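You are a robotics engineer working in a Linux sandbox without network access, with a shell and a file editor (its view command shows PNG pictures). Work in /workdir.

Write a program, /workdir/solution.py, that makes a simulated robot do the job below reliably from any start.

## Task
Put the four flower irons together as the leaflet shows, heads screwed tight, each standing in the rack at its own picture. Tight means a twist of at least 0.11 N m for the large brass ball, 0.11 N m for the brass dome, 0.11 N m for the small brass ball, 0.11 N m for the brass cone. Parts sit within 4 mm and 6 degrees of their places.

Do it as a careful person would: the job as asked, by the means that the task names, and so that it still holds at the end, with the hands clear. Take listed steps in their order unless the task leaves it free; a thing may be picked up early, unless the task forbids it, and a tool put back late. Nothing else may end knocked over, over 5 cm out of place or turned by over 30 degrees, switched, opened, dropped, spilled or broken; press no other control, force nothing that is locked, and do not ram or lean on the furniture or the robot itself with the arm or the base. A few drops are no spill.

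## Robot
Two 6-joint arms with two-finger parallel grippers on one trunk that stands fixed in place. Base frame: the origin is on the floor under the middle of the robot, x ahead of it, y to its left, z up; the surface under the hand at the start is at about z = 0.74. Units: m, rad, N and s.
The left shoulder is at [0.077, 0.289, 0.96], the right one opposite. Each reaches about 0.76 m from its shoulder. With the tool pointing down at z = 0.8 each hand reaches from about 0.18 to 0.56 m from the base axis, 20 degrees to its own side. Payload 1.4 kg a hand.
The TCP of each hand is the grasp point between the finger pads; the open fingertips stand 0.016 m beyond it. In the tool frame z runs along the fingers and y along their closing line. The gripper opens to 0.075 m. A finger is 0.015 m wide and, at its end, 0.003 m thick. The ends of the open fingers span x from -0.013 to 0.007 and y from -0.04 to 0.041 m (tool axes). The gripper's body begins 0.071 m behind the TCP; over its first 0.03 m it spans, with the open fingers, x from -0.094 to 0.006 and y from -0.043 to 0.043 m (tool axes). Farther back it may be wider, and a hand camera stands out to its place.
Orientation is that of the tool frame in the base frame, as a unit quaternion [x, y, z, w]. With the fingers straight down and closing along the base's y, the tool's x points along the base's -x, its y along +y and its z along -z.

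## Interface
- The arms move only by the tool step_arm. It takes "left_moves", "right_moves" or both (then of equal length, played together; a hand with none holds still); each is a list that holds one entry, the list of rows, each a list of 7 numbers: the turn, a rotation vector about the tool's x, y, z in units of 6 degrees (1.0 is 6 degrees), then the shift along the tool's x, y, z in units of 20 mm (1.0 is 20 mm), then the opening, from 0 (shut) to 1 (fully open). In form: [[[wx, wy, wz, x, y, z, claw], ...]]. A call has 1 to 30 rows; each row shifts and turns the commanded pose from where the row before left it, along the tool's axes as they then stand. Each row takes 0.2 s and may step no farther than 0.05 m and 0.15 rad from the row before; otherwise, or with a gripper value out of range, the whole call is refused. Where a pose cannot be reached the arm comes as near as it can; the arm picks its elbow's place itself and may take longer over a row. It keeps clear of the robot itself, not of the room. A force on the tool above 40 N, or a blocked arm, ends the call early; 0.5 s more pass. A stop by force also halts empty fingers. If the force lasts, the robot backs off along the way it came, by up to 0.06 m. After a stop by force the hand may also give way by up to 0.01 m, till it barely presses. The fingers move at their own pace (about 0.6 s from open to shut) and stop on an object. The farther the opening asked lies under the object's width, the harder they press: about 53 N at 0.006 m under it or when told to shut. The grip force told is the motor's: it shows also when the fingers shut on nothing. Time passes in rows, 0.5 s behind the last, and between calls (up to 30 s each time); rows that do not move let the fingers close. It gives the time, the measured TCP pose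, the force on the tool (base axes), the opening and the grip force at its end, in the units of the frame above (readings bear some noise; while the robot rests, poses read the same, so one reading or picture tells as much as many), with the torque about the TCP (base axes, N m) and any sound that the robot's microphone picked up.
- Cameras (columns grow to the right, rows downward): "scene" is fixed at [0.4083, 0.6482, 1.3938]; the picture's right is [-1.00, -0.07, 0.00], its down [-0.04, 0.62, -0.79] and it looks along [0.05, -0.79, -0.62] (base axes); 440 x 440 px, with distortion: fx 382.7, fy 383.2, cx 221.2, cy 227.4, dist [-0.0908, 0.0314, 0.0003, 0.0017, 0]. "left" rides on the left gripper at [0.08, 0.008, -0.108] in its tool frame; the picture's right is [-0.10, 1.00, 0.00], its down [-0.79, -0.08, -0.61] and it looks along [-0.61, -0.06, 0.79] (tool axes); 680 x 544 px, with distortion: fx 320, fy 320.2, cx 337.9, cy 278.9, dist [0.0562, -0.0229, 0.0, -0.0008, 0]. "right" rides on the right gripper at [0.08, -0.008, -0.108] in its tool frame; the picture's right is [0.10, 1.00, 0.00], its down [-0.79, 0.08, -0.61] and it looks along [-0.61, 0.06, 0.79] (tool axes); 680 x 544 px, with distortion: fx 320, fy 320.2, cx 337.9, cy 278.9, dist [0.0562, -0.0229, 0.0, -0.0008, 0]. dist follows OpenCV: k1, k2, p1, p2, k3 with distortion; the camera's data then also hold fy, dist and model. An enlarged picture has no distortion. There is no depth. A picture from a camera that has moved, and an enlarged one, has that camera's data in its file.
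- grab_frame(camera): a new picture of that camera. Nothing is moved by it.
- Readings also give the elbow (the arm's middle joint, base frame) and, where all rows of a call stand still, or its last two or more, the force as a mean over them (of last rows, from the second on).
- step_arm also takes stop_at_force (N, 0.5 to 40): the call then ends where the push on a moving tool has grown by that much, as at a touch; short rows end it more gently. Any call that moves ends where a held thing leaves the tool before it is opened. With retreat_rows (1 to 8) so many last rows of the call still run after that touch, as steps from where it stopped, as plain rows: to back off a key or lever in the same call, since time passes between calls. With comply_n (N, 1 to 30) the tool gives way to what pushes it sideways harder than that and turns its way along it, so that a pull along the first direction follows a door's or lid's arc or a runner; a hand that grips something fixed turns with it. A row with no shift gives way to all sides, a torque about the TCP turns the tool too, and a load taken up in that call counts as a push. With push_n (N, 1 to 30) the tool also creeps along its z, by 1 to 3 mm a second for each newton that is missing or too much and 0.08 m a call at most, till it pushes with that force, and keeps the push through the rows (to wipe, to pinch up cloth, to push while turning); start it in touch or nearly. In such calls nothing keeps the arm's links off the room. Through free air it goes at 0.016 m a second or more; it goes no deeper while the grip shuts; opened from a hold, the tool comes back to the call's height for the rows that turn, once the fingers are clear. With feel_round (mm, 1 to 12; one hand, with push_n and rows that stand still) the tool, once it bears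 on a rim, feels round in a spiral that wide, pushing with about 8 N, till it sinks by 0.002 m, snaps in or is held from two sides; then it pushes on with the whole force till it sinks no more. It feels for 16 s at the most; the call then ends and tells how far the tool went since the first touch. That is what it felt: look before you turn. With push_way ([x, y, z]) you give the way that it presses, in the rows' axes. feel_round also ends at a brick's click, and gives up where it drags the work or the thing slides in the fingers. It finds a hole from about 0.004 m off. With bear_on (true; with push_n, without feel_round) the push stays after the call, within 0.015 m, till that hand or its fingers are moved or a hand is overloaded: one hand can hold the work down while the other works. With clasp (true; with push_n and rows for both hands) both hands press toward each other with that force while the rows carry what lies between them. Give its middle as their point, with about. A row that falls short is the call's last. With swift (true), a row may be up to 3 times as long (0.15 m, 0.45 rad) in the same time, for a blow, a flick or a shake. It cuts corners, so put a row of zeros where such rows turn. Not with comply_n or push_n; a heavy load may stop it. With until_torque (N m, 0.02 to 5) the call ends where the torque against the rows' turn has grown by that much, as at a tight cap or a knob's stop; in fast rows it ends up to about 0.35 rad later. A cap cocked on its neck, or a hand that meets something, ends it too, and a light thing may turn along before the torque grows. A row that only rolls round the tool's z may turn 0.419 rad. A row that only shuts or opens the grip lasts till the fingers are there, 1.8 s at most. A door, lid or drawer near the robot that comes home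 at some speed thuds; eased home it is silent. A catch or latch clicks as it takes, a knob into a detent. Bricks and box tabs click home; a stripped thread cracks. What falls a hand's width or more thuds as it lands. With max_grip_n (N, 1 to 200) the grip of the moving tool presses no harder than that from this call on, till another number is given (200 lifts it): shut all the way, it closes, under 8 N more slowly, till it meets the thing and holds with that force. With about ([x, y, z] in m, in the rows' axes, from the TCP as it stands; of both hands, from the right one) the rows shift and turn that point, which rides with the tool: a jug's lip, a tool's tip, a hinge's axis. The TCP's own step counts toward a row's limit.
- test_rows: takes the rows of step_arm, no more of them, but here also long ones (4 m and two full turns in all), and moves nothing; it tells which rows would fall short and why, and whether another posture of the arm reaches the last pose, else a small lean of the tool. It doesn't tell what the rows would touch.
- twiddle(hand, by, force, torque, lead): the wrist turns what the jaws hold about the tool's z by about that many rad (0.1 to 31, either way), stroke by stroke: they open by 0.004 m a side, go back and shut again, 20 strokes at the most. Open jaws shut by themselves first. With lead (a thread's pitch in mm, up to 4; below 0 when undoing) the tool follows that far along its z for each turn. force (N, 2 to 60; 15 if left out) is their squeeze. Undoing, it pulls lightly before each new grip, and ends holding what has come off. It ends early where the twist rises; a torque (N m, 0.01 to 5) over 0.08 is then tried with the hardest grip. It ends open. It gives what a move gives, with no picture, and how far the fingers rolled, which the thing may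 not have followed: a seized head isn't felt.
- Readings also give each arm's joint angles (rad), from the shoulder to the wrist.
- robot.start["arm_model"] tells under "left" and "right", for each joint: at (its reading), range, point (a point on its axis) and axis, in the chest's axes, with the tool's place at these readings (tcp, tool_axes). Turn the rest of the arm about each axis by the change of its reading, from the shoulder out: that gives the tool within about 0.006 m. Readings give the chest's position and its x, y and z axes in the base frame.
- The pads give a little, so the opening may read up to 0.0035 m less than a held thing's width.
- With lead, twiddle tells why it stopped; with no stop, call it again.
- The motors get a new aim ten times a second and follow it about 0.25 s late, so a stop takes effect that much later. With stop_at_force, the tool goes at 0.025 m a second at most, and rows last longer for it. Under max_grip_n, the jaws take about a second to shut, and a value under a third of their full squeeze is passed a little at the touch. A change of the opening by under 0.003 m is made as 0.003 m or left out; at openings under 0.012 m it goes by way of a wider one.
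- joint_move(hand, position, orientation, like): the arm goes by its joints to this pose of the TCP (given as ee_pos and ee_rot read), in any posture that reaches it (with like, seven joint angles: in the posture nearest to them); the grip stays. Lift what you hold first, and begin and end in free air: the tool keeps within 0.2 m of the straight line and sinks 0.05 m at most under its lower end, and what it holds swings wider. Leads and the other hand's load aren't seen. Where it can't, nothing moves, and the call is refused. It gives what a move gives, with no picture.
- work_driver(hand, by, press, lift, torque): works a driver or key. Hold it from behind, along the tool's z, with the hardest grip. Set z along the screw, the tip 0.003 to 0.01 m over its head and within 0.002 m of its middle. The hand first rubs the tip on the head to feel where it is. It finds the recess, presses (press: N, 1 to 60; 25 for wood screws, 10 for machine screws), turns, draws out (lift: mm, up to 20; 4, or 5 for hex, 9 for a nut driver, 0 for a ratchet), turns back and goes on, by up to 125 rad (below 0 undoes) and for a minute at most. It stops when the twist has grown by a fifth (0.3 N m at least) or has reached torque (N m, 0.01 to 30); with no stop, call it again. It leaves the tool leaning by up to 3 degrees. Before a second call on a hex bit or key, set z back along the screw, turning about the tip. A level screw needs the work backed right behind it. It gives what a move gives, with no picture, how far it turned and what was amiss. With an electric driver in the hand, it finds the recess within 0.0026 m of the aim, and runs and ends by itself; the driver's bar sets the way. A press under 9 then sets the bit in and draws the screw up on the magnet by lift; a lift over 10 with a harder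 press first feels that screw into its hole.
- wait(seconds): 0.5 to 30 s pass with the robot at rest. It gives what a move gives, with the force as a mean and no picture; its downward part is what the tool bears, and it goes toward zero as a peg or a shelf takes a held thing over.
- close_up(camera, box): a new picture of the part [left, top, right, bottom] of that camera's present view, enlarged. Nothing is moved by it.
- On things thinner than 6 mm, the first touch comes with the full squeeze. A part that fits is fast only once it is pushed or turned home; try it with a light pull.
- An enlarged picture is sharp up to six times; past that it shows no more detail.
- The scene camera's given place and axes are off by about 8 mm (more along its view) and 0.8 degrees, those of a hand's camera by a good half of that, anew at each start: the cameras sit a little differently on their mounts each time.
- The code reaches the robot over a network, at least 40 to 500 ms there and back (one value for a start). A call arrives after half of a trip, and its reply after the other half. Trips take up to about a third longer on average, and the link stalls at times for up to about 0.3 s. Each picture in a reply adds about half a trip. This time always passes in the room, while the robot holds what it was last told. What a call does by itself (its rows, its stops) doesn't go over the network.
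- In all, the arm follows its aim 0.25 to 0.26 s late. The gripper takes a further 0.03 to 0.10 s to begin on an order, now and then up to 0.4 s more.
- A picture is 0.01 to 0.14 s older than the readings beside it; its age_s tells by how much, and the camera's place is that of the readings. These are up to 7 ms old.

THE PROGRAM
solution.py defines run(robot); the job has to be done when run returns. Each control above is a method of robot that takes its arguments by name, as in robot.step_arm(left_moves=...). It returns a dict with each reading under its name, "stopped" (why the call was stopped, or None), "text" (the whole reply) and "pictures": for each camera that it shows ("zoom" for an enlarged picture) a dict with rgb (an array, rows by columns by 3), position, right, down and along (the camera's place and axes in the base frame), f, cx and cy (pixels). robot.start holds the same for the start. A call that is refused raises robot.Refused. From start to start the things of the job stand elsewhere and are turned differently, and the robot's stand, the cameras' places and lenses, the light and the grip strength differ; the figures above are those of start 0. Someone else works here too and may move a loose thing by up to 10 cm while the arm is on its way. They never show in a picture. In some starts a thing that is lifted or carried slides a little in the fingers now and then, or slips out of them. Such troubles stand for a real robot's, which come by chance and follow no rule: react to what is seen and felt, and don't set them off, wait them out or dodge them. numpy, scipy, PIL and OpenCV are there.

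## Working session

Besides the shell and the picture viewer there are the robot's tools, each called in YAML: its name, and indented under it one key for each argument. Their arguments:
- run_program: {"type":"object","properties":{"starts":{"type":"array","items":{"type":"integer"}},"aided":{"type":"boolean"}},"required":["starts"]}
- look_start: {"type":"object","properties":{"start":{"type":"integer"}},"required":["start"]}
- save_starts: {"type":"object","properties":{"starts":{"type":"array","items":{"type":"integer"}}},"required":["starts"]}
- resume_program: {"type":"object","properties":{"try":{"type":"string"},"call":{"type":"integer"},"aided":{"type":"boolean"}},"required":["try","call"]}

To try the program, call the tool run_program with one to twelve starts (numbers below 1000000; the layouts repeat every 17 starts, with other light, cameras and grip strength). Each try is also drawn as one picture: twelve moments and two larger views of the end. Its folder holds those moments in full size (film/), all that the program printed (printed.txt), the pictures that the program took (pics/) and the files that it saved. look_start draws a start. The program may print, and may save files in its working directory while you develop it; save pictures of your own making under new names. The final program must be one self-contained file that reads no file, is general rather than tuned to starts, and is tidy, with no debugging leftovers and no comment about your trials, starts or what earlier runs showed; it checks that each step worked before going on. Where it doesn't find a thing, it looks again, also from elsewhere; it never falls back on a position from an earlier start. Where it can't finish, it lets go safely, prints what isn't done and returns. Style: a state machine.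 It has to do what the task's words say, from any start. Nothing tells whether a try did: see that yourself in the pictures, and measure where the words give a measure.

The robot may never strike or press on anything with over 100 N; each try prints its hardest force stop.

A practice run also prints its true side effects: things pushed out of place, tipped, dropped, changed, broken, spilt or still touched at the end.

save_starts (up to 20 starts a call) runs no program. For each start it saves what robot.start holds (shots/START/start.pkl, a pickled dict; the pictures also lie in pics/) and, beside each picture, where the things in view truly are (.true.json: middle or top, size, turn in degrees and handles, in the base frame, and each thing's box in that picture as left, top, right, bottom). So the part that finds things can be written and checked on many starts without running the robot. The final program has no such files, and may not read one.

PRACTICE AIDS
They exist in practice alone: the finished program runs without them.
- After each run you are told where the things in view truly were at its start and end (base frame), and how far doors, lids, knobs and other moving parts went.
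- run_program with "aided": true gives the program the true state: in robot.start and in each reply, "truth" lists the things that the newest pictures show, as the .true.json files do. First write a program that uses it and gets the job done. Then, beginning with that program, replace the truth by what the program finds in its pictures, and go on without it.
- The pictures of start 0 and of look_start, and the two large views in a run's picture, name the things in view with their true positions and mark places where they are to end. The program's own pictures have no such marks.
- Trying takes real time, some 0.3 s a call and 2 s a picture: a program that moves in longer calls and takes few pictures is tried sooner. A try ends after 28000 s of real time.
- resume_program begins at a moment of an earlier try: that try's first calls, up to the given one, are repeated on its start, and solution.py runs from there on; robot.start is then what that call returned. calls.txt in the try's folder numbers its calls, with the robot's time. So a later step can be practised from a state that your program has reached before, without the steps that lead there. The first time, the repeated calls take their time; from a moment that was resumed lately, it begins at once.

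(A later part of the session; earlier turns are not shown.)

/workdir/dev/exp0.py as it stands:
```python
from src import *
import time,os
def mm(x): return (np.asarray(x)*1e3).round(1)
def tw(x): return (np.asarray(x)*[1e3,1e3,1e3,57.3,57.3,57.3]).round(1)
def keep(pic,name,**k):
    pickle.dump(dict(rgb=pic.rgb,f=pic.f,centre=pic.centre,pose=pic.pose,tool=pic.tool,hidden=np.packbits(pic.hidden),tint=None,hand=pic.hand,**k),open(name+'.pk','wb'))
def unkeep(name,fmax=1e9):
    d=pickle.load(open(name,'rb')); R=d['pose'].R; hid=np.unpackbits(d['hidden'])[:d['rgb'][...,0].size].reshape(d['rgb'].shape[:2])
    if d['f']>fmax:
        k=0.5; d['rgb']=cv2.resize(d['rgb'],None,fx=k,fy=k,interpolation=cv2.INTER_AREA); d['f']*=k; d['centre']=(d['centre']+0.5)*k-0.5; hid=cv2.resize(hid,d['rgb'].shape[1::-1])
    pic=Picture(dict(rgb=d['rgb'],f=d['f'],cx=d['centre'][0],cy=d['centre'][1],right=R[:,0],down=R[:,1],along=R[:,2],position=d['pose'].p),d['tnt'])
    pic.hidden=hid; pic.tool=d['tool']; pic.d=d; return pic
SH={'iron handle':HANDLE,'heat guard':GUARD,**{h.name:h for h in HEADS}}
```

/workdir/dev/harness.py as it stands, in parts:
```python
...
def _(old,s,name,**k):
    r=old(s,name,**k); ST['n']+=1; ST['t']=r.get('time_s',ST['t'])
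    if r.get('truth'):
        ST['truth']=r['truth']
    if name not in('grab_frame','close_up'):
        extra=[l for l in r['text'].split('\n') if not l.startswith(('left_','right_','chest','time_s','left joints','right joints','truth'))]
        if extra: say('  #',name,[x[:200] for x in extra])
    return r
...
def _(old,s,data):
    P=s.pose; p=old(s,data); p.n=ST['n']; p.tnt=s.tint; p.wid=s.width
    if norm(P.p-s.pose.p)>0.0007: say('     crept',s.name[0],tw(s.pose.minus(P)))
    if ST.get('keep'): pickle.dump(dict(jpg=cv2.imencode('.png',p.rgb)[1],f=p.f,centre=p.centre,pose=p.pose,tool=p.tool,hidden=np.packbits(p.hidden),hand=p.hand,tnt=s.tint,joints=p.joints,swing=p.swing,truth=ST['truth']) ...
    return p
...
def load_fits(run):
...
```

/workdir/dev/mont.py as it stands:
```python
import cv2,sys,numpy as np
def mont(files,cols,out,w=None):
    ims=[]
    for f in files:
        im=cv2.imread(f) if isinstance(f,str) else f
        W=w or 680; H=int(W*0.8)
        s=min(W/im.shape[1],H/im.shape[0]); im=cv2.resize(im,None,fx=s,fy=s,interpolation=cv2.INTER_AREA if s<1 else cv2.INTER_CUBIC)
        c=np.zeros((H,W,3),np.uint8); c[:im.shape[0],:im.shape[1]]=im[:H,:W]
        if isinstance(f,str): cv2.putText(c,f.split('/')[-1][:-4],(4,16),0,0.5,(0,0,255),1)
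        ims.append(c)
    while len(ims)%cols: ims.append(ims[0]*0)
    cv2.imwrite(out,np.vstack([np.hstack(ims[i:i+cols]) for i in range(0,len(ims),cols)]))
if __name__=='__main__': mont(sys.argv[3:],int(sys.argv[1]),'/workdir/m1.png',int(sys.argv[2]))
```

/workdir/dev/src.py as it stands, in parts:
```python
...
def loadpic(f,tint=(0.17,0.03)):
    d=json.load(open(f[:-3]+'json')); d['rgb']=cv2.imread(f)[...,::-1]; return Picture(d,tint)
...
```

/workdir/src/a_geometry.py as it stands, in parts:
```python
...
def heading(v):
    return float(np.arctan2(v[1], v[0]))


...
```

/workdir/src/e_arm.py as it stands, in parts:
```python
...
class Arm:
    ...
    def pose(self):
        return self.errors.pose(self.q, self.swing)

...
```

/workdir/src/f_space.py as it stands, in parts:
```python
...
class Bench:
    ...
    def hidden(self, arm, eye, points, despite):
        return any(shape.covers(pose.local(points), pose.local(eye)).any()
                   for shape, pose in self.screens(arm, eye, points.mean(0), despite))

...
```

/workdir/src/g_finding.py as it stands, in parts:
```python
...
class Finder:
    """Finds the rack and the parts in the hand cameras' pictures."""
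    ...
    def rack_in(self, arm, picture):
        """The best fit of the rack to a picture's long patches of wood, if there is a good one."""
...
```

run_program:
  starts: [21,23]
  aided: true

```text
start 21: the program ran to its end; ended at 388 s after 221 calls; force stops 0; side effects: none; picture: runs/033_start21/film.png
truly, at the start (base frame, m): iron rack middle [0.561, 0.019, 0.764], turned -89.0 degrees; iron handle middle [0.379, 0.311, 0.757], turned -90.0 degrees; heat guard middle [0.481, 0.16, 0.757], turned 179.0 degrees; iron handle middle [0.379, 0.256, 0.757], turned -90.0 degrees; heat guard middle [0.276, 0.232, 0.757], turned 79.0 degrees; iron handle middle [0.379, 0.204, 0.757], turned -90.0 degrees; heat guard middle [0.34, -0.104, 0.757], turned -177.0 degrees; iron handle middle [0.379, 0.149, 0.757], turned -90.0 degrees; heat guard middle [0.295, -0.28, 0.757], turned 15.0 degrees; large brass ball middle [0.528, 0.243, 0.754], turned -31.0 degrees; brass dome middle [0.488, -0.107, 0.754], turned -41.0 degrees; small brass ball middle [0.421, 0.035, 0.749], turned -95.0 degrees; brass cone middle [0.572, -0.292, 0.749], turned -57.0 degrees; peg board middle [0.418, -0.11, 0.748], turned -90.0 degrees; handle rest middle [0.358, 0.23, 0.745], turned -90.0 degrees; stem sleeve middle [0.314, 0.45, 0.759], turned -90.0 degrees
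truly, at the end (base frame, m): iron rack middle [0.561, 0.019, 0.764], turned -89.0 degrees; iron handle middle [0.379, 0.311, 0.757], turned -90.0 degrees; heat guard middle [0.481, 0.16, 0.757], turned 179.0 degrees; iron handle middle [0.379, 0.256, 0.757], turned -90.0 degrees; heat guard middle [0.276, 0.232, 0.757], turned 79.0 degrees; iron handle middle [0.379, 0.204, 0.757], turned -90.0 degrees; heat guard middle [0.34, -0.104, 0.757], turned -177.0 degrees; iron handle middle [0.379, 0.149, 0.757], turned -90.0 degrees; heat guard middle [0.295, -0.28, 0.757], turned 15.0 degrees; large brass ball middle [0.528, 0.243, 0.754], turned -31.0 degrees; brass dome middle [0.488, -0.107, 0.754], turned -41.0 degrees; small brass ball middle [0.421, 0.035, 0.749], turned -95.0 degrees; brass cone middle [0.572, -0.292, 0.749], turned -57.0 degrees; stem sleeve middle [0.314, 0.45, 0.759], turned -90.0 degrees; flower heart middle [0.314, 0.5, 0.756], turned -90.0 degrees; handle rest middle [0.358, 0.23, 0.745], turned -90.0 degrees
set up: the left camera sees too little of the rack
set up: the left camera sees too little of the rack
set up: the rack is not to be found
set up: the left camera sees too little of the rack
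set up: the rack is not to be found
set up: the rack is not to be found

start 23: the program ran to its end; ended at 1418 s after 750 calls; force stops 0; side effects: iron handle1 is still touched; picture: runs/033_start23/film.png
truly, at the start (base frame, m): iron rack middle [0.502, 0.065, 0.764], turned 91.0 degrees; iron handle middle [0.293, 0.278, 0.757], turned -77.0 degrees; heat guard middle [0.4, -0.016, 0.757], turned -3.0 degrees; iron handle middle [0.305, 0.224, 0.757], turned -78.0 degrees; heat guard middle [0.288, -0.274, 0.757], turned 84.0 degrees; iron handle middle [0.316, 0.173, 0.757], turned -78.0 degrees; heat guard middle [0.257, -0.153, 0.757], turned 107.0 degrees; iron handle middle [0.328, 0.12, 0.757], turned -78.0 degrees; heat guard middle [0.279, -0.076, 0.757], turned -115.0 degrees; large brass ball middle [0.488, -0.129, 0.754], turned -23.0 degrees; brass dome middle [0.288, -0.372, 0.755], turned 67.0 degrees; small brass ball middle [0.229, -0.087, 0.749], turned -160.0 degrees; brass cone middle [0.307, -0.074, 0.749], turned 140.0 degrees; handle rest middle [0.29, 0.194, 0.745], turned -78.0 degrees; peg board middle [0.374, -0.21, 0.748], turned -83.0 degrees; stem sleeve middle [0.264, 0.4, 0.759], turned -90.0 degrees
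truly, at the end (base frame, m): iron rack middle [0.502, 0.065, 0.764], turned 91.0 degrees; iron handle middle [0.502, 0.1, 0.822], turned -106.0 degrees; heat guard middle [0.503, 0.03, 0.869], turned 13.0 degrees; iron handle middle [0.259, 0.049, 0.768], turned -154.0 degrees; heat guard middle [0.503, 0.1, 0.869], turned 141.0 degrees; iron handle middle [0.503, 0.031, 0.822], turned -119.0 degrees; heat guard middle [0.499, 0.17, 0.869], turned -176.0 degrees; iron handle middle [0.5, 0.171, 0.822], turned -123.0 degrees; heat guard middle [0.278, 0.007, 0.778], turned 8.0 degrees; large brass ball middle [0.294, -0.027, 0.788], turned -149.0 degrees; brass dome middle [0.288, -0.372, 0.755], turned 67.0 degrees; small brass ball middle [0.229, -0.087, 0.749], turned -160.0 degrees; brass cone middle [0.31, -0.068, 0.749], turned -148.0 degrees; handle rest middle [0.29, 0.193, 0.745], turned -78.0 degrees; peg board middle [0.374, -0.21, 0.748], turned -83.0 degrees; stem sleeve middle [0.264, 0.4, 0.759], turned -90.0 degrees
guard for the brass dome: the guard does not find its seat
screwing the large brass ball tight: stopped in row 14 (right hand): the held thing left the tool; the commanded pose is now the measured one
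screwing the large brass ball tight: stopped in row 17 (right hand): the held thing left the tool; the commanded pose is now the measured one
screwing the large brass ball tight: stopped in row 16 (right hand): the held thing left the tool; the commanded pose is now the measured one
screwing the large brass ball tight: stopped in row 20 (right hand): the held thing left the tool; the commanded pose is now the measured one
screwing the large brass ball tight: the left hand fell short
```

```bash
cd /workdir; head -60 runs/033_start21/log.txt | cut -c1-170 | grep -v sweep; python3 dev/mont.py 3 420 $(ls runs/033_start21/f00*.jpg | head -9)
```

```text
   0    0.0 STATE calibrate | set up | real 0
   6   11.9     fit#1 l rack sup 0.00 seen 0.00 [0. 0. 0. 0. 0. 0.]
   8   14.4     fit#2 l rack sup 0.00 seen 0.00 [0. 0. 0. 0. 0. 0.]
  10   17.1     fit#3 l rack sup 0.00 seen 0.00 [0. 0. 0. 0. 0. 0.]
  12   19.7     fit#4 l rack sup 0.00 seen 0.00 [0. 0. 0. 0. 0. 0.]
  14   22.6     fit#5 l rack sup 0.63 seen 1.00 [-14.3  51.5   6.9  -5.9  -0.8   6.4]
  16   24.5     fit#6 l rack sup 0.00 seen 0.00 [0. 0. 0. 0. 0. 0.]
  18   27.1     fit#7 l rack sup 0.00 seen 0.00 [0. 0. 0. 0. 0. 0.]
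  20   29.6     fit#8 l rack sup 0.00 seen 0.00 [0. 0. 0. 0. 0. 0.]
  22   31.6     fit#9 l rack sup 0.62 seen 1.00 [ -8.  -85.8  17.7  -4.6   0.4   6.4]
  24   34.2     fit#10 l rack sup 0.00 seen 0.00 [0. 0. 0. 0. 0. 0.]
  26   36.7     fit#11 l rack sup 0.00 seen 0.00 [0. 0. 0. 0. 0. 0.]
  28   39.6     fit#12 l rack sup 0.00 seen 0.00 [0. 0. 0. 0. 0. 0.]
  30   43.2     fit#13 l rack sup 0.97 seen 1.00 [  0.3 -10.6  21.2  -4.3  -0.7   7.1]
  32   46.9     fit#14 l rack sup 0.98 seen 0.85 [-0.3 -5.  -4.8  0.2  0.1 -0.2]
  34   51.0     fit#15 l rack sup 1.00 seen 0.64 [-6.7 -4.7 -1.2 -0.2  0.9 -0.2]
  36   54.1     fit#16 l rack sup 0.95 seen 0.78 [ 0.1  2.  -1.3 -0.1  0.3  0.2]
  38   56.9     fit#17 l rack sup 0.96 seen 0.78 [ 0.3 -1.8 -0.8 -0.3  0.   0. ]
  40   60.8     fit#18 l rack sup 0.97 seen 0.88 [ 1.2  1.3  0.1  0.1 -0.   0.1]
  40   60.8 TROUBLE the left camera sees too little of the rack [('calibrate', 97), ('calibrate', 145)]
  40   60.8 STATE recover | set up | real 46
  40   60.8  > withdraw
  41   62.2  > withdraw
  42   63.3 STATE calibrate | set up | real 47
  50   80.5     fit#19 l rack sup 0.00 seen 0.00 [0. 0. 0. 0. 0. 0.]
  52   83.3     fit#20 l rack sup 0.00 seen 0.00 [0. 0. 0. 0. 0. 0.]
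  54   86.4     fit#21 l rack sup 0.00 seen 0.00 [0. 0. 0. 0. 0. 0.]
  56   88.8     fit#22 l rack sup 0.00 seen 0.00 [0. 0. 0. 0. 0. 0.]
  58   91.4     fit#23 l rack sup 0.00 seen 0.00 [0. 0. 0. 0. 0. 0.]
```

View /workdir/m1.png

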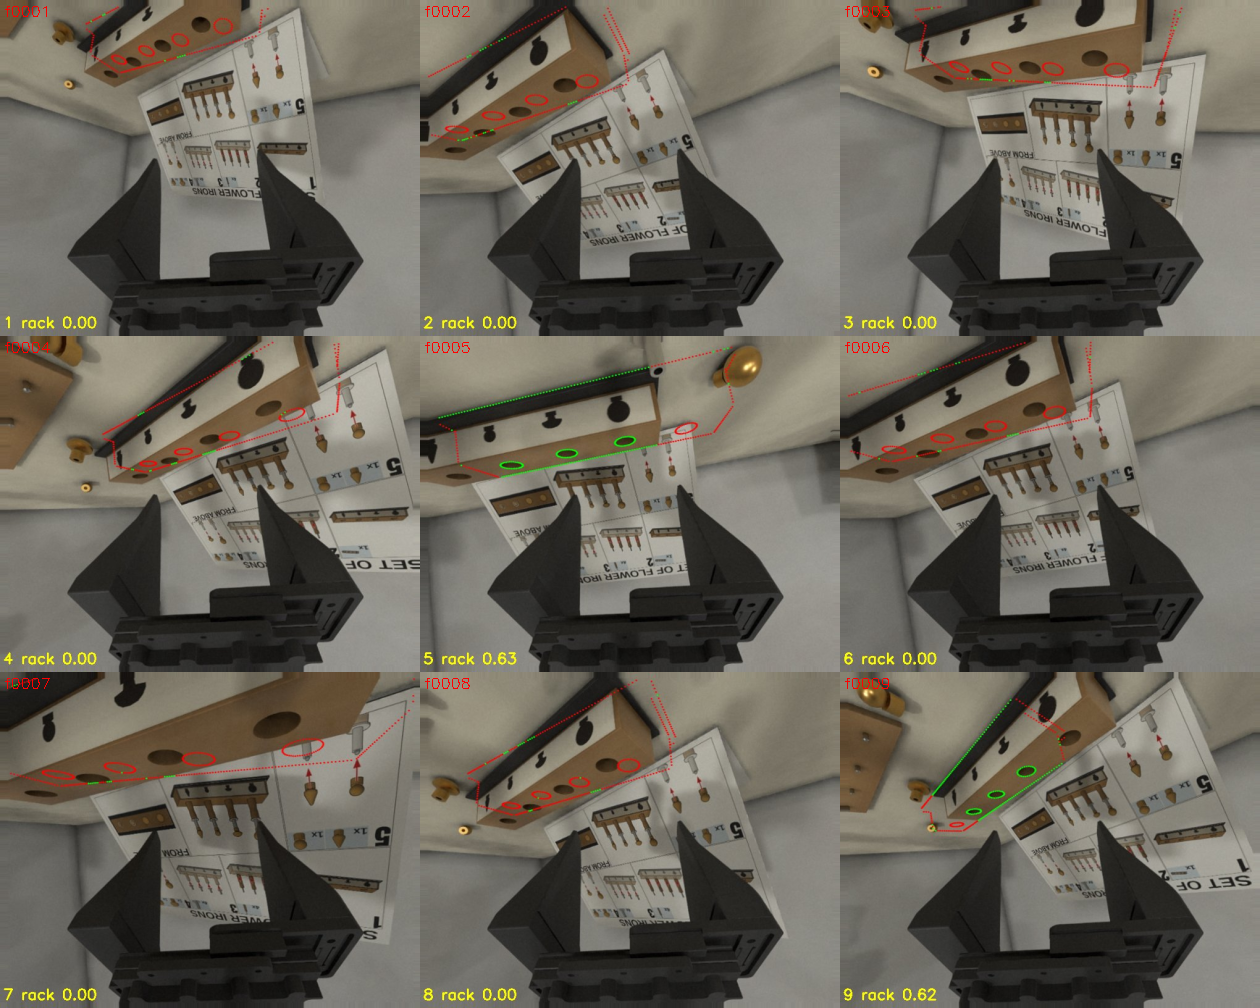

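```bash
cd /workdir && sed -n '/^class Sight/,/^class Silhouettes/p' src/b*.py
```

```text
class Sight:
    """A shape's outline in one picture, and how it moves there when the shape's pose changes."""

    def __init__(self, picture, shape, pose, pivot, in_front, spacing=5):
        eye = picture.pose.p
        step = max(spacing * norm(pose.at(shape.middle) - eye) / picture.f, shape.radius / 60)
        edge = shape.outline(pose.local(eye), step).placed(pose)
        self.whole = max(edge.weight.sum(), 1)
        edge = edge[picture.shows(edge.points)]
        for other, place in in_front:
            for rim in (-1.0 * MM, 1.0 * MM):
                edge = edge[~other.covers(place.local(edge.points + rim * edge.normals), place.local(eye))]
        self.picture, self.edge = picture, edge
        local = picture.pose.local(edge.points)
        self.uv = picture.project(edge.points)
        self.normal = unit((edge.normals @ picture.pose.R)[:, :2])
        lens = np.zeros((len(edge), 2, 3))
        lens[:, 0, 0] = lens[:, 1, 1] = 1
        lens[:, :, 2] = -local[:, :2] / local[:, 2:]
        lens = (lens * picture.f / local[:, 2, None, None]) @ picture.pose.R.T
        self.flow = np.concatenate([lens, np.cross((edge.points - pivot)[:, None], lens)], 2)
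        self.slope = np.einsum("na,nak->nk", self.normal, self.flow)

    def match(self, twists, blur):
        """How well the outline meets the picture's edges after each twist."""
        uv = self.uv + np.einsum("nak,mk->mna", self.flow, twists, optimize=True)
        col, row = np.moveaxis(np.clip(uv + 0.5, 0, self.picture.size - 1).astype(int), -1, 0)
        layer = np.rint(np.arctan2(self.normal[:, 1], self.normal[:, 0]) * BINS / 2 / np.pi).astype(int) % BINS
        worth = np.exp(-0.5 * (np.arange(256) / blur) ** 2)
        total = np.zeros(len(twists))
        for material in set(self.edge.material):
            pick = self.edge.material == material
            gaps = self.picture.field(material)[layer[pick], row[:, pick], col[:, pick]]
            total += worth[gaps] @ self.edge.weight[pick]
        return total

    def offsets(self, reach):
        """How far along its normal each point's edge lies (pixels), and whether one was found."""
        picture, count = self.picture, len(self.uv)
        span = np.arange(-reach - 1.5, reach + 1.6, 0.5)
        line = self.uv[:, None] + span[:, None] * self.normal[:, None]
        tangent = self.normal[:, None, ::-1] * [1, -1]
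        signal = sum(sample(picture.signal, line + k * tangent) for k in (-1.5, 0, 1.5)) / 3
        change = (signal[:, 4:] - signal[:, :-4]) / 2
        strength = np.linalg.norm(change, axis=2)
        left, here, right = strength[:, :-2], strength[:, 1:-1], strength[:, 2:]
        place = span[3:-3] + 0.25 * (left - right) / np.minimum(left - 2 * here + right, -1e-9)
        good = (here >= left) & (here > right) & (here > 0.7 * EDGE)
        good &= self.edge.contrast[:, None] * change[:, 1:-1, 0] >= 0
        for material in set(self.edge.material):
            pick = self.edge.material == material
            good[pick] &= picture.bounds(material, line[pick, 3:-3], self.normal[pick, None])
        merit = good * np.sqrt(here) * np.exp(-0.5 * (span[3:-3] / (0.6 * reach)) ** 2)
        best = merit.argmax(1)
        return np.clip(place[np.arange(count), best], -reach, reach), good.any(1)


class Fit:
    """Where a shape was found, how surely, and how much of its outline bears that out."""

    def __init__(self, pose, information, covariance, support=0.0, seen=0.0, size=0.0):
        self.pose, self.information, self.covariance = pose, information, covariance
        self.support, self.seen, self.merit = support, seen, size * (support - 0.4)


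def search(sights, covariance, tries=1500):
    """The twist, within the given uncertainty, that best lays the outlines on the edges."""
    random = np.random.default_rng(0)
    values, vectors = np.linalg.eigh(covariance)
    root = vectors * np.sqrt(np.maximum(values, 0))
    flow = np.concatenate([sight.flow for sight in sights]) @ root
    gains, modes = np.linalg.eigh(np.einsum("nak,nal->kl", flow, flow) / len(flow))
    root, gains = root @ modes, np.sqrt(np.maximum(gains, 1e-12))
    total = sum(sight.edge.weight.sum() for sight in sights)
    blur = np.clip(gains.max() / 4, 1.5, 8)
    guesses = np.r_[np.zeros((1, 6)), 1.3 * random.normal(size=(tries, 6))]
    while True:
        merit = sum(sight.match(guesses @ root.T, blur) for sight in sights) / total
        merit -= 0.004 * (guesses ** 2).sum(1)
        best = guesses[np.argsort(-merit)[:24]]
        if blur <= 1.0:
            return root @ best[0]
        jitter = np.minimum(0.8 * blur / gains, 0.6) * random.normal(size=(600, 6))
        guesses = np.r_[best, np.tile(best, (25, 1)) + jitter * random.uniform(0.2, 1, (600, 1))]
        blur *= 0.75


def fit(shape, guess, covariance, pictures, in_front=(), tries=1500):
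    """Fit a shape to pictures from a guess (its covariance about the shape's middle), which stays if none fits."""
    centre = Pose(p=shape.middle)
    prior = pose = guess @ centre
    stiffness = np.linalg.inv(covariance + 1e-12 * np.eye(6))

    def look(spacing):
        sights = [Sight(picture, shape, pose @ centre.inv(), pose.p, in_front, spacing) for picture in pictures]
        return [sight for sight in sights if len(sight.edge) >= 8]

    if tries and look(8):
        pose = pose.nudged(search(look(8), covariance, tries))
    result = unseen = Fit(guess, np.zeros((6, 6)), covariance)
    for reach in (6, 5, 4, 3, 3):
        sights = look(4)
        if not sights:
            break
        gap, found = (np.concatenate(part) for part in zip(*(sight.offsets(reach) for sight in sights)))
        slope = np.concatenate([sight.slope for sight in sights])
        weight = np.concatenate([sight.edge.weight for sight in sights])
        twist = np.zeros(6)
        for _ in range(4):
            miss = gap - slope @ twist
            trust = found * weight / (1 + (miss / (0.3 * reach)) ** 2) * min(1, 40 / len(gap))
            information = (slope.T * trust) @ slope / 0.6 ** 2
            pull = (slope.T * trust) @ gap / 0.6 ** 2 - stiffness @ pose.minus(prior)
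            twist = np.linalg.solve(information + stiffness, pull)
        pose = pose.nudged(twist)
        support = weight @ (found & (np.abs(gap - slope @ twist) < 1.5)) / weight.sum()
        result = Fit(pose @ centre.inv(), information, np.linalg.inv(information + stiffness), support,
                     weight.sum() / sum(sight.whole for sight in sights), weight.sum())
    return result if result.support > FAINT else unseen


class Silhouettes:
```

```bash
cd /workdir && grep -n "STATE\|TROUBLE" runs/033_start23/log.txt | cut -c1-170 | tail -42
```

```text
317: 188  338.1 STATE place | handle for the small brass ball | real 270
361: 208  371.9 STATE choose | handle for the small brass ball | real 307
365: 210  382.6 STATE pick | handle for the brass cone | real 311
381: 217  395.5 STATE place | handle for the brass cone | real 321
475: 259  453.5 STATE choose | handle for the brass cone | real 389
479: 261  463.6 STATE pick | guard for the brass cone | real 395
496: 270  482.1 STATE place | guard for the brass cone | real 406
548: 293  518.5 STATE choose | guard for the brass cone | real 449
552: 295  527.7 STATE pick | guard for the small brass ball | real 453
571: 305  547.7 STATE place | guard for the small brass ball | real 466
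609: 322  576.5 STATE choose | guard for the small brass ball | real 497
613: 324  585.5 STATE pick | guard for the brass dome | real 501
631: 334  603.4 STATE place | guard for the brass dome | real 513
752: 385  671.2 TROUBLE the guard does not find its seat [('place', 160), ('mount', 98), ('lead_in', 90)]
753: 385  671.2 STATE recover | guard for the brass dome | real 602
758: 388  676.1 STATE inspect | guard for the brass dome | real 605
781: 397  686.9 STATE place | guard for the brass dome | real 619
870: 437  745.6 STATE choose | guard for the brass dome | real 680
874: 439  754.6 STATE pick | guard for the large brass ball | real 683
891: 448  772.5 STATE place | guard for the large brass ball | real 693
978: 487  827.7 STATE choose | guard for the large brass ball | real 759
982: 489  836.7 STATE pick | setting the large brass ball on | real 762
1001: 499  854.5 STATE place | setting the large brass ball on | real 771
1048: 518  884.8 STATE choose | setting the large brass ball on | real 800
1052: 520  894.9 STATE pick | screwing the large brass ball tight | real 803
1067: 528  913.2 STATE screw | screwing the large brass ball tight | real 818
1153: 621 1152.4 TROUBLE stopped in row 14 (right hand): the held thing left the tool; the commanded pose is now the measured one [('screw', 149), ('run', 241), ('turn_ti
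1154: 621 1152.4 STATE recover | screwing the large brass ball tight | real 1188
1161: 626 1162.8 STATE inspect | screwing the large brass ball tight | real 1198
1183: 636 1176.8 STATE screw | screwing the large brass ball tight | real 1218
1217: 666 1240.5 TROUBLE stopped in row 17 (right hand): the held thing left the tool; the commanded pose is now the measured one [('screw', 149), ('run', 241), ('turn_ti
1218: 666 1240.5 STATE recover | screwing the large brass ball tight | real 1290
1225: 671 1251.2 STATE inspect | screwing the large brass ball tight | real 1300
1245: 679 1254.5 STATE screw | screwing the large brass ball tight | real 1313
1264: 697 1302.8 TROUBLE stopped in row 16 (right hand): the held thing left the tool; the commanded pose is now the measured one [('screw', 149), ('run', 241), ('turn_ti
1265: 697 1302.8 STATE recover | screwing the large brass ball tight | real 1360
1271: 701 1310.5 STATE inspect | screwing the large brass ball tight | real 1368
1296: 714 1335.0 STATE screw | screwing the large brass ball tight | real 1396
1325: 740 1392.0 TROUBLE stopped in row 20 (right hand): the held thing left the tool; the commanded pose is now the measured one [('screw', 149), ('run', 241), ('turn_ti
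1326: 740 1392.0 STATE recover | screwing the large brass ball tight | real 1459
1337: 750 1417.9 TROUBLE the left hand fell short [('recover', 181), ('withdraw', 118), ('glide', 139), ('follow', 134), ('play', 100)]
1338: 750 1417.9 STATE recover | screwing the large brass ball tight | real 1484
```

```bash
cd /workdir && sed -n '1067,1160p' runs/033_start23/log.txt | grep -v "nudge\|fit#\|settle" | cut -c1-190
```

```text
 528  913.2 STATE screw | screwing the large brass ball tight | real 818
 528  913.2  > hold_up
 529  917.0    sweep l 2 to [342.6 -58.8 853.2] miss [-0.5 -1.3 -0.6  0.2 -0.4 -0. ]
 530  918.2    shut l 200 got 58.7 F [ 0.6 -0.7 -3.7] T [0.04 0.   0.03] w 21.8
 531  918.2    in hand foot [58.1 -0.  32. ] slant 69.1 side 0.1
 533  923.6    sweep r 2 to [326.2 -79.2 988.4] miss [ 0.7  1.3 -0.6  0.2  0.   0.3]
 534  923.6    look#471 moved [ 0.1 -1.6  2.6] true ([0.328, -0.078, 0.945], 11, -105.0) ([0.342, -0.068, 0.857], 11, -136.0) dist 89.7
 536  927.6    look#472 moved [ 0.4  0.8 -1. ] true ([0.328, -0.078, 0.945], 11, -105.0) ([0.342, -0.068, 0.857], 11, -136.0) dist 89.7
 537  930.2  > lean
 538  930.2    look#473 moved [ 0.  -0.1 -0.1] true ([0.328, -0.078, 0.945], 11, -105.0) ([0.342, -0.068, 0.857], 11, -136.0) dist 89.7
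 541  935.9    shut r 15 got 14.2 F [1.3 1.2 0. ] T [-0.08  0.03  0.  ] w 30.2
 542  937.0    shut l 12 got 13.0 F [ 0.4 -0.7 -1.1] T [0.09 0.06 0.04] w 22.1
 545  942.9    shut l 200 got 55.8 F [-0.4  0.6 -1.5] T [0.03 0.07 0.02] w 21.3
 547  944.3    in hand foot [59.6 -0.   7.9] slant 91.2 side 0.2
 547  944.3  > turn_tight
 548  944.3    look#476 moved [-2.9 -0.8 -1. ] true ([0.354, -0.1, 0.94], 22, -106.0) ([0.343, -0.068, 0.857], 22, -137.0) dist 89.6
 550  955.9   TWIST -0.000 screwer F [ 1.8  1.3 -0.2] T [-0.01  0.   -0.01] w 52.0 holder F [-0.2  0.6 -0.8] T [0.01 0.06 0.01] w 21.3
 552  961.5    look#477 moved [ 1.  -0.3 -0.3] true ([0.354, -0.1, 0.939], 22, -107.0) ([0.343, -0.068, 0.856], 22, -138.0) dist 89.6
 555  967.1    shut r 15 got 12.3 F [-2.6 -0.3  0.4] T [ 0.05 -0.03 -0.02] w 30.2
 556  972.7   TWIST 0.032 screwer F [ 0.8  1.1 -0.5] T [-0.04 -0.02  0.06] w 30.2 holder F [-1.1 -0.2 -1.9] T [ 0.08 -0.03 -0.03] w 21.3
 559  979.8    look#478 moved [ 0.  -0.6 -1.4] true ([0.353, -0.1, 0.938], 23, 105.0) ([0.342, -0.068, 0.856], 23, -138.0) dist 88.7
 562  986.0    shut r 15 got 15.8 F [-2.5 -1.6  0. ] T [0.04 0.04 0.02] w 29.9
 563  991.6   TWIST 0.001 screwer F [ 2.5 -0.6  0.5] T [0.01 0.04 0.05] w 29.9 holder F [ 1.   0.5 -2.1] T [-0.03 -0.05  0.02] w 21.3
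 566  998.7    look#479 moved [-0.6  0.8  1.2] true ([0.353, -0.099, 0.939], 22, -43.0) ([0.343, -0.068, 0.857], 22, -138.0) dist 88.2
 568 1003.2    shut r 15 got 12.7 F [-1.1  0.7  0.3] T [-0.03 -0.06 -0.04] w 29.9
 569 1008.8   TWIST -0.007 screwer F [2.6 0.2 0. ] T [-0.01  0.04  0.03] w 29.9 holder F [-0.9  0.6 -1.7] T [-0.04 -0.01  0.03] w 21.3
 572 1015.8    look#480 moved [-0.6  0.4 -0.4] true ([0.353, -0.099, 0.939], 21, 167.0) ([0.343, -0.068, 0.857], 21, -138.0) dist 88.2
 573 1019.1    shut r 15 got 12.8 F [ 0.3 -0.5  0.2] T [0.04 0.   0.03] w 30.2
 574 1024.7   TWIST 0.028 screwer F [ 2.2  0.6 -0.2] T [ 0.   -0.01  0.03] w 30.2 holder F [-1.5 -1.  -1.8] T [-0.03  0.03 -0.01] w 21.3
 577 1031.8    look#481 moved [-0.4 -0.3 -0.9] true ([0.353, -0.098, 0.939], 21, 15.0) ([0.343, -0.068, 0.857], 21, -138.0) dist 87.9
 580 1038.0    shut r 15 got 16.7 F [0.5 0.3 0. ] T [-0.03 -0.03  0.  ] w 30.2
 581 1043.6   TWIST 0.035 screwer F [ 2.3  0.  -0.4] T [ 0.11 -0.11  0.02] w 29.9 holder F [-0.5  0.8 -1.8] T [-0.02  0.17  0.07] w 21.3
 584 1050.7    look#482 moved [0.1 1.  0.2] true ([0.354, -0.098, 0.939], 21, -137.0) ([0.343, -0.068, 0.857], 21, -138.0) dist 88.0
 587 1056.4    shut r 15 got 12.9 F [-1.7 -0.6  0.2] T [ 0.   -0.06 -0.05] w 30.2
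 588 1062.0   TWIST 0.019 screwer F [ 1.1 -0.1  0.4] T [ 0.   -0.06  0.01] w 30.2 holder F [-1.1 -0.1 -0.5] T [0.03 0.11 0.03] w 21.3
 591 1069.0    look#483 moved [-0.  -0.3 -1.7] true ([0.353, -0.098, 0.937], 21, 73.0) ([0.343, -0.068, 0.856], 21, -139.0) dist 87.0
 593 1073.7    shut r 15 got 11.3 F [0.8 0.8 0. ] T [ 0.01  0.   -0.01] w 29.9
 594 1079.3   TWIST 0.029 screwer F [3.5 0.7 0.1] T [-0.03 -0.02  0.08] w 29.9 holder F [-1.1  0.4 -1. ] T [-0.02 -0.01  0.02] w 21.3
 597 1086.3    look#484 moved [-0.8 -0.4  0.8] true ([0.352, -0.098, 0.938], 21, -76.0) ([0.343, -0.068, 0.857], 21, -139.0) dist 86.8
 600 1092.1    shut r 15 got 12.1 F [ 1.  -0.4  0.5] T [ 0.04  0.01 -0.01] w 30.2
 601 1097.8   TWIST 0.042 screwer F [-0.1 -0.3 -1. ] T [-0.02 -0.1   0.  ] w 29.9 holder F [-0.2  0.8 -1.4] T [ 0.04  0.11 -0.02] w 21.3
 604 1104.8    look#485 moved [-0.3 -0.4 -0.7] true ([0.352, -0.097, 0.937], 21, 136.0) ([0.343, -0.068, 0.857], 21, -139.0) dist 85.6
 607 1111.3    shut r 21 got 17.0 F [-1.3 -0.5  0.2] T [ 0.01 -0.07 -0.07] w 29.9
 608 1116.9   TWIST -0.009 screwer F [ 1.7  1.8 -0.2] T [-0.01 -0.12 -0.03] w 29.9 holder F [ 0.  -0.1 -0.8] T [0.06 0.17 0.09] w 21.3
 611 1124.0    look#486 moved [-0.9  0.9  1.1] true ([0.352, -0.096, 0.939], 20, -14.0) ([0.343, -0.069, 0.858], 20, -139.0) dist 85.9
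 614 1129.7    shut r 21 got 17.3 F [0.9 1.6 0.8] T [ 0.02  0.04 -0.02] w 30.2
 615 1135.8   TWIST 0.195 screwer F [ 2.1  0.2 -0.1] T [-0.04 -0.13  0.21] w 29.9 holder F [ 0.8  0.2 -1.2] T [-0.04  0.19 -0.09] w 21.3
 618 1142.8    look#487 moved [-2.7 -2.4 -1.1] true ([0.348, -0.096, 0.938], 18, -115.0) ([0.341, -0.07, 0.857], 18, -142.0) dist 85.4
 620 1147.7    shut r 21 got 17.1 F [ 0.2  0.1 -0.5] T [ 0.01 -0.05 -0.07] w 29.9
 621 1152.4   # step_arm ['stopped in row 14 (right hand): the held thing left the tool; the commanded pose is now the measured one']
 621 1152.4 TROUBLE stopped in row 14 (right hand): the held thing left the tool; the commanded pose is now the measured one [('screw', 149), ('run', 241), ('turn_tight', 218), ('swing', 178
 621 1152.4 STATE recover | screwing the large brass ball tight | real 1188
 621 1152.4  > withdraw
 623 1156.5     glide r want [ 1.5 -6.1 24.2  0.   0.   0. ] miss [ 2.9  0.3  0.6  0.5 -0.7 -0.3] F [-0.3 -0.6 -1.2]
 624 1159.1     glide r want [ 1.7 -6.  24.2  0.   0.   0. ] miss [ 2.5  0.  -0.8  0.2 -0.6 -0.1] F [ 0.3  0.8 -0.8]
 625 1161.6     glide r want [ 1.9 -5.9 24.2  0.   0.   0. ] miss [ 2.2 -1.3 -0.3 -0.1 -0.8 -0.2] F [-1.6 -0.2 -0.5]
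 626 1162.8    shut l 40 got 36.0 F [-1.   0.2  0. ] T [ 0.01  0.05 -0.02] w 21.3
 626 1162.8  > withdraw
```

```bash
cd /workdir && sed -n '631,752p' runs/033_start23/log.txt | grep  "MEASURE\|nudge\|glide" | cut -c1-190 | head -36
```

```text
 339  612.0   MEASURE [-2.7 -0.4 21.1] sd [0.1 0.1 0.1] tilt [-0.1  0.2] true mid-axis [-3. -1.] z 929.0 tilt 0 base tilt 0
 340  615.8     nudge l want [  2.7   0.4 -11.    0.    0.    0. ] got [  2.   -0.4 -10.8   0.1  -0.    0. ] F [-0.9  0.1  0.9]
 342  615.8   MEASURE [-0.5 -0.8 10.6] sd [0.1 0.1 0.1] tilt [-0.3  0.1] true mid-axis [-1. -1.] z 919.0 tilt 0 base tilt 0
 343  620.0     nudge l want [  0.5   0.8 -20.6   0.    0.    0. ] got [  2.2  -0.5 -15.5  -0.4  -0.4   0. ] F [-0.6  0.3  1.8]
 345  620.0   MEASURE [ 0.1 -0.8 -5.3] sd [0.1 0.1 0.1] tilt [-0.1  0.7] true mid-axis [ 1. -2.] z 903.0 tilt 1 base tilt 1
 346  623.1     nudge l want [-0.1  0.8 -4.7  0.   0.   0. ] got [ 3.2 -1.3 -0.1 -0.6 -0.9 -0. ] F [ 1.  -1.2  5.5]
 348  623.1   MEASURE [ 0.1 -0.7 -4.9] sd [0.1 0.1 0.1] tilt [0.6 1.5] true mid-axis [ 3. -2.] z 903.0 tilt 2 base tilt 3
 349  626.1     nudge l want [-0.1  0.7 -5.1  0.   0.   0. ] got [ 0.6 -0.8 -0.4 -0.4 -0.5 -0.1] F [ 0.8 -1.8  4.6]
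 351  626.1   MEASURE [ 0.1 -0.6 -4.7] sd [0.1 0.1 0.1] tilt [1.  1.9] true mid-axis [ 3. -3.] z 904.0 tilt 2 base tilt 4
 352  629.1     nudge l want [-0.1  0.6 -5.3  0.   0.   0. ] got [ 0.6 -1.2 -0.2 -0.5 -0.4 -0.2] F [ 0.6 -1.2  6.3]
 354  629.1   MEASURE [ 0.3 -0.5 -4.5] sd [0.1 0.1 0.1] tilt [1.5 2.3] true mid-axis [ 4. -4.] z 904.0 tilt 3 base tilt 5
 355  634.3     glide l want [ 0.   0.  16.5  0.   0.   0. ] miss [ 0.6  0.9  5.6 -0.1 -0.7  0.3] F [ 0.2  0.  -0.9]
 357  634.3   MEASURE [ 1.1 -0.4  5.1] sd [0.1 0.1 0.1] tilt [1.4 1.6] true mid-axis [ 4. -3.] z 913.0 tilt 2 base tilt 4
 358  638.5     nudge l want [ -1.1   0.4 -15.1   0.    0.    0. ] got [ -0.3   0.7 -10.   -0.3  -0.6   0.1] F [ 1.1 -1.4  1.1]
 360  638.5   MEASURE [ 0.5 -0.3 -4.7] sd [0.1 0.1 0.1] tilt [1.6 2.1] true mid-axis [ 3. -3.] z 904.0 tilt 3 base tilt 4
 361  641.5     nudge l want [-0.5  0.3 -5.3  0.   0.   0. ] got [ 0.8 -0.2 -0.5 -0.2 -0.4  0. ] F [ 0.9 -0.7  3.3]
 363  641.5   MEASURE [ 0.5 -0.2 -4.5] sd [0.1 0.1 0.1] tilt [1.8 2.6] true mid-axis [ 4. -4.] z 904.0 tilt 3 base tilt 5
 364  644.7     nudge l want [-0.5  0.2 -5.5  0.   0.   0. ] got [-0.  -0.2 -0.5 -0.3 -0.5 -0. ] F [-0.4  0.9  5.6]
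 366  644.7   MEASURE [ 0.5 -0.3 -4.6] sd [0.1 0.1 0.1] tilt [2.1 3. ] true mid-axis [ 4. -4.] z 904.0 tilt 4 base tilt 5
 367  647.7     nudge l want [-0.5  0.3 -5.4  0.   0.   0. ] got [ 0.8 -0.4  0.1 -0.3 -0.4  0.1] F [0.2 0.5 7.3]
 369  647.7   MEASURE [ 2.4 -1.9 -5.1] sd [0.1 0.1 0.1] tilt [1.7 2.5] true mid-axis [ 5. -3.] z 904.0 tilt 3 base tilt 5
 370  652.7     glide l want [ 0.   0.  17.1  0.   0.   0. ] miss [ 0.7 -0.6  5.3 -0.4 -0.4  0. ] F [-0.2  0.5 -0.9]
 372  652.7   MEASURE [ 1.2 -0.8  6.3] sd [0.1 0.1 0.1] tilt [1.3 2.3] true mid-axis [ 4. -4.] z 914.0 tilt 3 base tilt 4
 373  655.5     nudge l want [-1.2  0.8 -2.   0.   0.   0. ] got [-0.8  0.4 -0.2 -0.1 -0.2 -0. ] F [ 2.2 -0.7 -0.5]
 375  655.5   MEASURE [ 0.5 -0.5  6.2] sd [0.1 0.1 0.1] tilt [1.4 2.4] true mid-axis [ 3. -3.] z 914.0 tilt 3 base tilt 4
 376  659.6     nudge l want [ -0.5   0.5 -16.2   0.    0.    0. ] got [-0.2 -1.4 -6.8 -0.5 -0.3 -0.3] F [0.1 0.  2.2]
 378  659.6   MEASURE [-0.1 -1.2 -0.1] sd [0.1 0.1 0.1] tilt [1.9 2.7] true mid-axis [ 3. -5.] z 908.0 tilt 4 base tilt 5
 379  663.3     nudge l want [ 0.1  1.2 -9.9  0.   0.   0. ] got [-0.4  0.7 -4.8 -0.1 -0.3  0.1] F [0.2 0.  2.1]
 381  663.3   MEASURE [ 0.2 -0.5 -4.7] sd [0.1 0.1 0.1] tilt [1.7 2.6] true mid-axis [ 4. -4.] z 904.0 tilt 3 base tilt 5
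 382  666.2     nudge l want [-0.2  0.5 -5.3  0.   0.   0. ] got [ 1.7 -0.9 -0.3 -0.5 -0.6 -0. ] F [-0.9  0.9  6.6]
 384  666.2   MEASURE [ 2.  -1.8 -4.9] sd [0.1 0.1 0.1] tilt [1.6 2.4] true mid-axis [ 4. -3.] z 904.0 tilt 3 base tilt 5
 385  671.2     glide l want [ 0.   0.  16.9  0.   0.   0. ] miss [ 1.  -0.3  5.  -0.4 -0.8  0. ] F [ 0.1  0.  -1.2]
```

```bash
cd /workdir && sed -n '/^def loadpic/,/^def /p' dev/exp0.py | head -20; cat > dev/t_rackin.py <<'E'
from harness import *
run=sys.argv[1]; start=int(sys.argv[2])
F=load_fits(run); tint={d['hand']:d['tint'] for d in F}
from collections import OrderedDict
seen=OrderedDict()
for d in F: seen.setdefault(d['n'],[]).append(d)
files=sorted(glob.glob('/workdir/runs/%s/pics/*_[lr]*.png'%run))[2:]
byfile={d['file']:d for d in F}
fd=Finder(None); out=[]
for f in files[:int(sys.argv[3])]:
    hand='left' if 'left' in f else 'right'
    p=loadpic(f,tint.get(hand,list(tint.values())[0])); p.hidden[300:]=1
    t=time.time(); r=fd.rack_in(None,p)
    print(os.path.basename(f),'cam',mm(p.pose.p), r and ('sup %.2f seen %.2f'%(r.support,r.seen),mm(r.pose.p),'%.0f'%(heading(r.pose.R[:,0])/DEG)),'%.1fs'%(time.time()-t))
E
cd dev; python3 t_rackin.py 033_start21 21 200 | cut -c1-120 | awk 'NR<4 || NR>19'| head -60
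```

```text
004_right.png cam [ 336.2 -181.7 1097.5] ('sup 0.95 seen 1.00', array([585.9,  32.9, 761.1]), '88') 0.2s
008_left.png cam [ 378.7  258.7 1004.5] ('sup 0.96 seen 0.78', array([572.3,  -2.3, 768.3]), '-86') 0.3s
010_left.png cam [397.8 221.8 925.6] None 0.2s
054_left.png cam [ 450.1  119.9 1113.3] None 0.0s
058_right.png cam [ 247.6 -142.2 1131.8] ('sup 0.96 seen 1.00', array([589.3,  21. , 760.3]), '88') 0.3s
062_left.png cam [ 433.2  289.6 1112.4] None 0.2s
065_left.png cam [ 523.7  362.  1067.8] None 0.2s
067_left.png cam [ 486.5  335.2 1053.9] None 0.2s
070_left.png cam [ 460.9  372.  1070.7] None 0.2s
072_left.png cam [ 463.1  417.9 1038.1] None 0.0s
075_left.png cam [ 514.6  316.8 1034.1] None 0.0s
077_left.png cam [ 442.4  378.6 1076.5] None 0.0s
080_left.png cam [ 404.7  353.9 1032.1] None 0.3s
082_left.png cam [ 428.9  381.1 1065.7] None 0.2s
084_left.png cam [ 445.5  402.2 1021.7] None 0.2s
087_left.png cam [ 424.1  310.9 1038.1] None 0.2s
089_left.png cam [ 459.9  260.6 1052.7] None 0.0s
091_left.png cam [ 534.3  296.9 1004.8] None 0.0s
094_left.png cam [ 514.5  345.3 1023.4] None 0.0s
096_left.png cam [ 550.6  283.2 1015.6] None 0.0s
098_left.png cam [ 472.7  242.  1098.3] None 0.3s
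101_left.png cam [ 465.   336.6 1069.6] None 0.0s
103_left.png cam [ 470.1  311.7 1089.7] None 0.0s
109_right.png cam [ 284.2 -238.5 1037.4] ('sup 0.94 seen 1.00', array([586.1,  17.9, 757.9]), '88') 0.4s
111_right.png cam [ 231.  -418.1 1098.6] None 0.0s
115_left.png cam [ 387.8  -33.6 1049.5] None 0.0s
118_left.png cam [ 483.5  230.  1088.6] None 0.0s
120_left.png cam [ 582.4  355.4 1087.1] None 0.0s
124_right.png cam [ 200.1 -314.4 1139. ] None 0.0s
127_left.png cam [ 520.8  379.6 1088.6] None 0.0s
131_right.png cam [ 355.5 -380.6 1078.2] None 0.2s
133_right.png cam [ 416.3 -279.4 1099.4] None 0.0s
137_left.png cam [440.4 -47.5 982.5] None 0.2s
140_left.png cam [546.7  31.5 948.5] None 0.3s
142_left.png cam [ 502.2  235.2 1102.7] None 0.2s
148_right.png cam [ 306.9 -208.  1100.1] ('sup 0.99 seen 0.77', array([590.7,  15.7, 754.2]), '88') 0.3s
151_left.png cam [445.9  68.4 929.1] None 0.2s
153_left.png cam [429.6  50.5 968.7] None 0.0s
156_left.png cam [ 463.4   48.6 1058.1] None 0.0s
158_left.png cam [361.9  46.1 942. ] None 0.0s
160_left.png cam [395.3  88.5 968.6] None 0.0s
162_left.png cam [318.6  87.5 922.2] None 0.2s
164_left.png cam [ 367.8   74.  1073.8] None 0.0s
167_left.png cam [343.  174.9 964.2] None 0.0s
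169_left.png cam [339.7 216.3 962.2] None 0.3s
171_left.png cam [356.6 167.6 934.7] None 0.0s
173_left.png cam [ 399.3   89.1 1021.5] None 0.0s
176_left.png cam [ 400.9   78.4 1061.3] None 0.0s
178_left.png cam [ 428.    85.6 1084.8] None 0.0s
180_left.png cam [442.6  -3.2 967.1] None 0.0s
182_left.png cam [409.1  -0.3 971.3] None 0.0s
184_left.png cam [462.5 -78.2 892.5] None 0.0s
187_left.png cam [440.8 -25.5 904.9] None 0.2s
189_left.png cam [487.9 -42.6 960.9] None 0.0s
193_left.png cam [481.4 281.7 911. ] None 0.0s
196_left.png cam [454.3 304.3 966. ] None 0.2s
199_right.png cam [ 229.2 -294.2 1133.3] None 0.0s
203_left.png cam [ 579.9  131.  1029.5] None 0.3s
205_left.png cam [451.6 190.5 885.9] None 0.0s
207_left.png cam [489.9 351.1 941.1] None 0.0s
```

```bash
cd /workdir && sed -n '1161,1340p' runs/033_start23/log.txt | grep -v "nudge\|fit#\|settle\|check_seat" | cut -c1-175 | awk 'NR<28 || NR>92'
```

```text
 626 1162.8 STATE inspect | screwing the large brass ball tight | real 1198
 626 1162.8  > check_rack
 627 1165.7    sweep r 1 to [424.3  71.1 935.7] miss [ 3.8  1.2 -3.3 -0.1 -1.2  0. ]
 630 1172.3    sweep r 2 to [466.  -67.9 955.3] miss [ 3.6 -2.2  3.9  0.2 -1.4 -0.1]
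 634 1176.8    sweep r 1 to [505.2  74.7 955.2] miss [ 2.   2.7 -0.8 -0.1 -1.3  0.2]
 636 1176.8 STATE screw | screwing the large brass ball tight | real 1218
 636 1176.8  > hold_up
 637 1182.7    sweep r 1 to [ 289.3 -358.7  990.7] miss [ 0.7 -1.3 -0.7 -0.4 -1.  -0.4]
 638 1184.0    sweep l 1 to [335.3 -54.2 839.7] miss [ 6.8 -5.9 12.9 -2.4 -1.7  0.8]
 639 1185.2    shut l 200 got 58.1 F [ 0.6 -0.8 -1.5] T [0.05 0.02 0.01] w 21.3
 640 1185.2    in hand foot [62.4  0.1 16.3] slant 82.8 side 0.1
 642 1190.2    sweep r 1 to [ 342.5 -102.6  970.4] miss [ 3.6  1.7 -1.5  0.1 -1.1  0.2]
 643 1190.2    look#497 moved [ 0.4 -1.8 -2.5] true ([0.338, -0.092, 0.923], 19, -117.0) ([0.334, -0.064, 0.842], 19, -145.0) dist 85.8
 645 1194.3    look#498 moved [-0.1  0.1 -0.5] true ([0.338, -0.092, 0.923], 19, -117.0) ([0.334, -0.064, 0.842], 19, -145.0) dist 85.8
 646 1196.9  > lean
 647 1196.9    look#499 moved [0.2 0.5 0.5] true ([0.338, -0.092, 0.923], 19, -117.0) ([0.334, -0.064, 0.842], 19, -145.0) dist 85.8
 650 1203.0    shut r 15 got 13.1 F [1.6 0.3 0.6] T [-0.05  0.03 -0.03] w 30.2
 651 1204.1    shut l 12 got 14.5 F [ 0.1  0.5 -0.6] T [0.04 0.03 0.  ] w 21.8
 655 1210.2    shut l 200 got 55.7 F [-1.   0.7 -0.9] T [ 0.06  0.04 -0.05] w 21.3
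 657 1211.6    in hand foot [63.1  0.2  6.1] slant 91.6 side -0.0
 657 1211.6  > turn_tight
 658 1211.6    look#502 moved [ 0.1  0.3 -0.2] true ([0.349, -0.1, 0.918], 26, -118.0) ([0.335, -0.064, 0.841], 26, -144.0) dist 86.1
 660 1223.2   TWIST 0.083 screwer F [ 1.3  0.1 -2. ] T [ 0.08 -0.05  0.08] w 52.0 holder F [-0.5  0.9 -1. ] T [ 0.03  0.05 -0.05] w 21.3
 662 1228.8    look#503 moved [ 2.  -0.1  0.4] true ([0.349, -0.1, 0.917], 27, -118.0) ([0.335, -0.064, 0.841], 27, -144.0) dist 85.3
 665 1235.3    shut r 15 got 12.1 F [-0.2  0.3  0.4] T [0.05 0.06 0.01] w 30.2
 666 1240.5   # step_arm ['stopped in row 17 (right hand): the held thing left the tool; the commanded pose is now the measured one']
 666 1240.5 TROUBLE stopped in row 17 (right hand): the held thing left the tool; the commanded pose is now the measured one [('screw', 149), ('run', 241), ('turn_tight', 218)
 743 1398.5     glide r want [ 3.2 -7.8 23.5  0.   0.   0. ] miss [ 2.   0.2  1.  -0.1 -0.2 -0.1] F [-0.3  1.2 -0.1]
 744 1401.1     glide r want [ 3.3 -7.8 23.5  0.   0.   0. ] miss [ 2.  -1.8 -0.1 -0.6 -0.4 -0.3] F [ 4.5 -0.2 -0.5]
 745 1402.3    shut l 40 got 36.1 F [-0.6  0.2 -1.6] T [0.02 0.   0.04] w 21.3
 745 1402.3  > withdraw
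 746 1407.0     glide l want [ 0.  0. 20.  0.  0.  0.] miss [ 13.4 -17.8  24.3  -6.4  -3.3   1.2] F [ 0.  -0.3 -0.3]
 747 1410.6     glide l want [ 0.  0. 20.  0.  0.  0.] miss [ 13.3 -19.8  23.4  -7.   -3.7   1. ] F [ 1.1 -1.2 -1.5]
 748 1414.2     glide l want [ 0.  0. 20.  0.  0.  0.] miss [ 24.6 -37.6  34.8 -11.   -6.6   1.7] F [-0.4  0.2 -3. ]
 749 1416.8   # step_arm ["left hand out of reach, approached as far as the arm can: row 9 (row 9: the arm would meet the robot's body; short by 0.005 m and 0.017 rad)"]
 750 1417.9 TROUBLE the left hand fell short [('recover', 181), ('withdraw', 118), ('glide', 139), ('follow', 134), ('play', 100)]
 750 1417.9 STATE recover | screwing the large brass ball tight | real 1484
 750 1417.9 stopped
 750 1417.9 END real 1484
```

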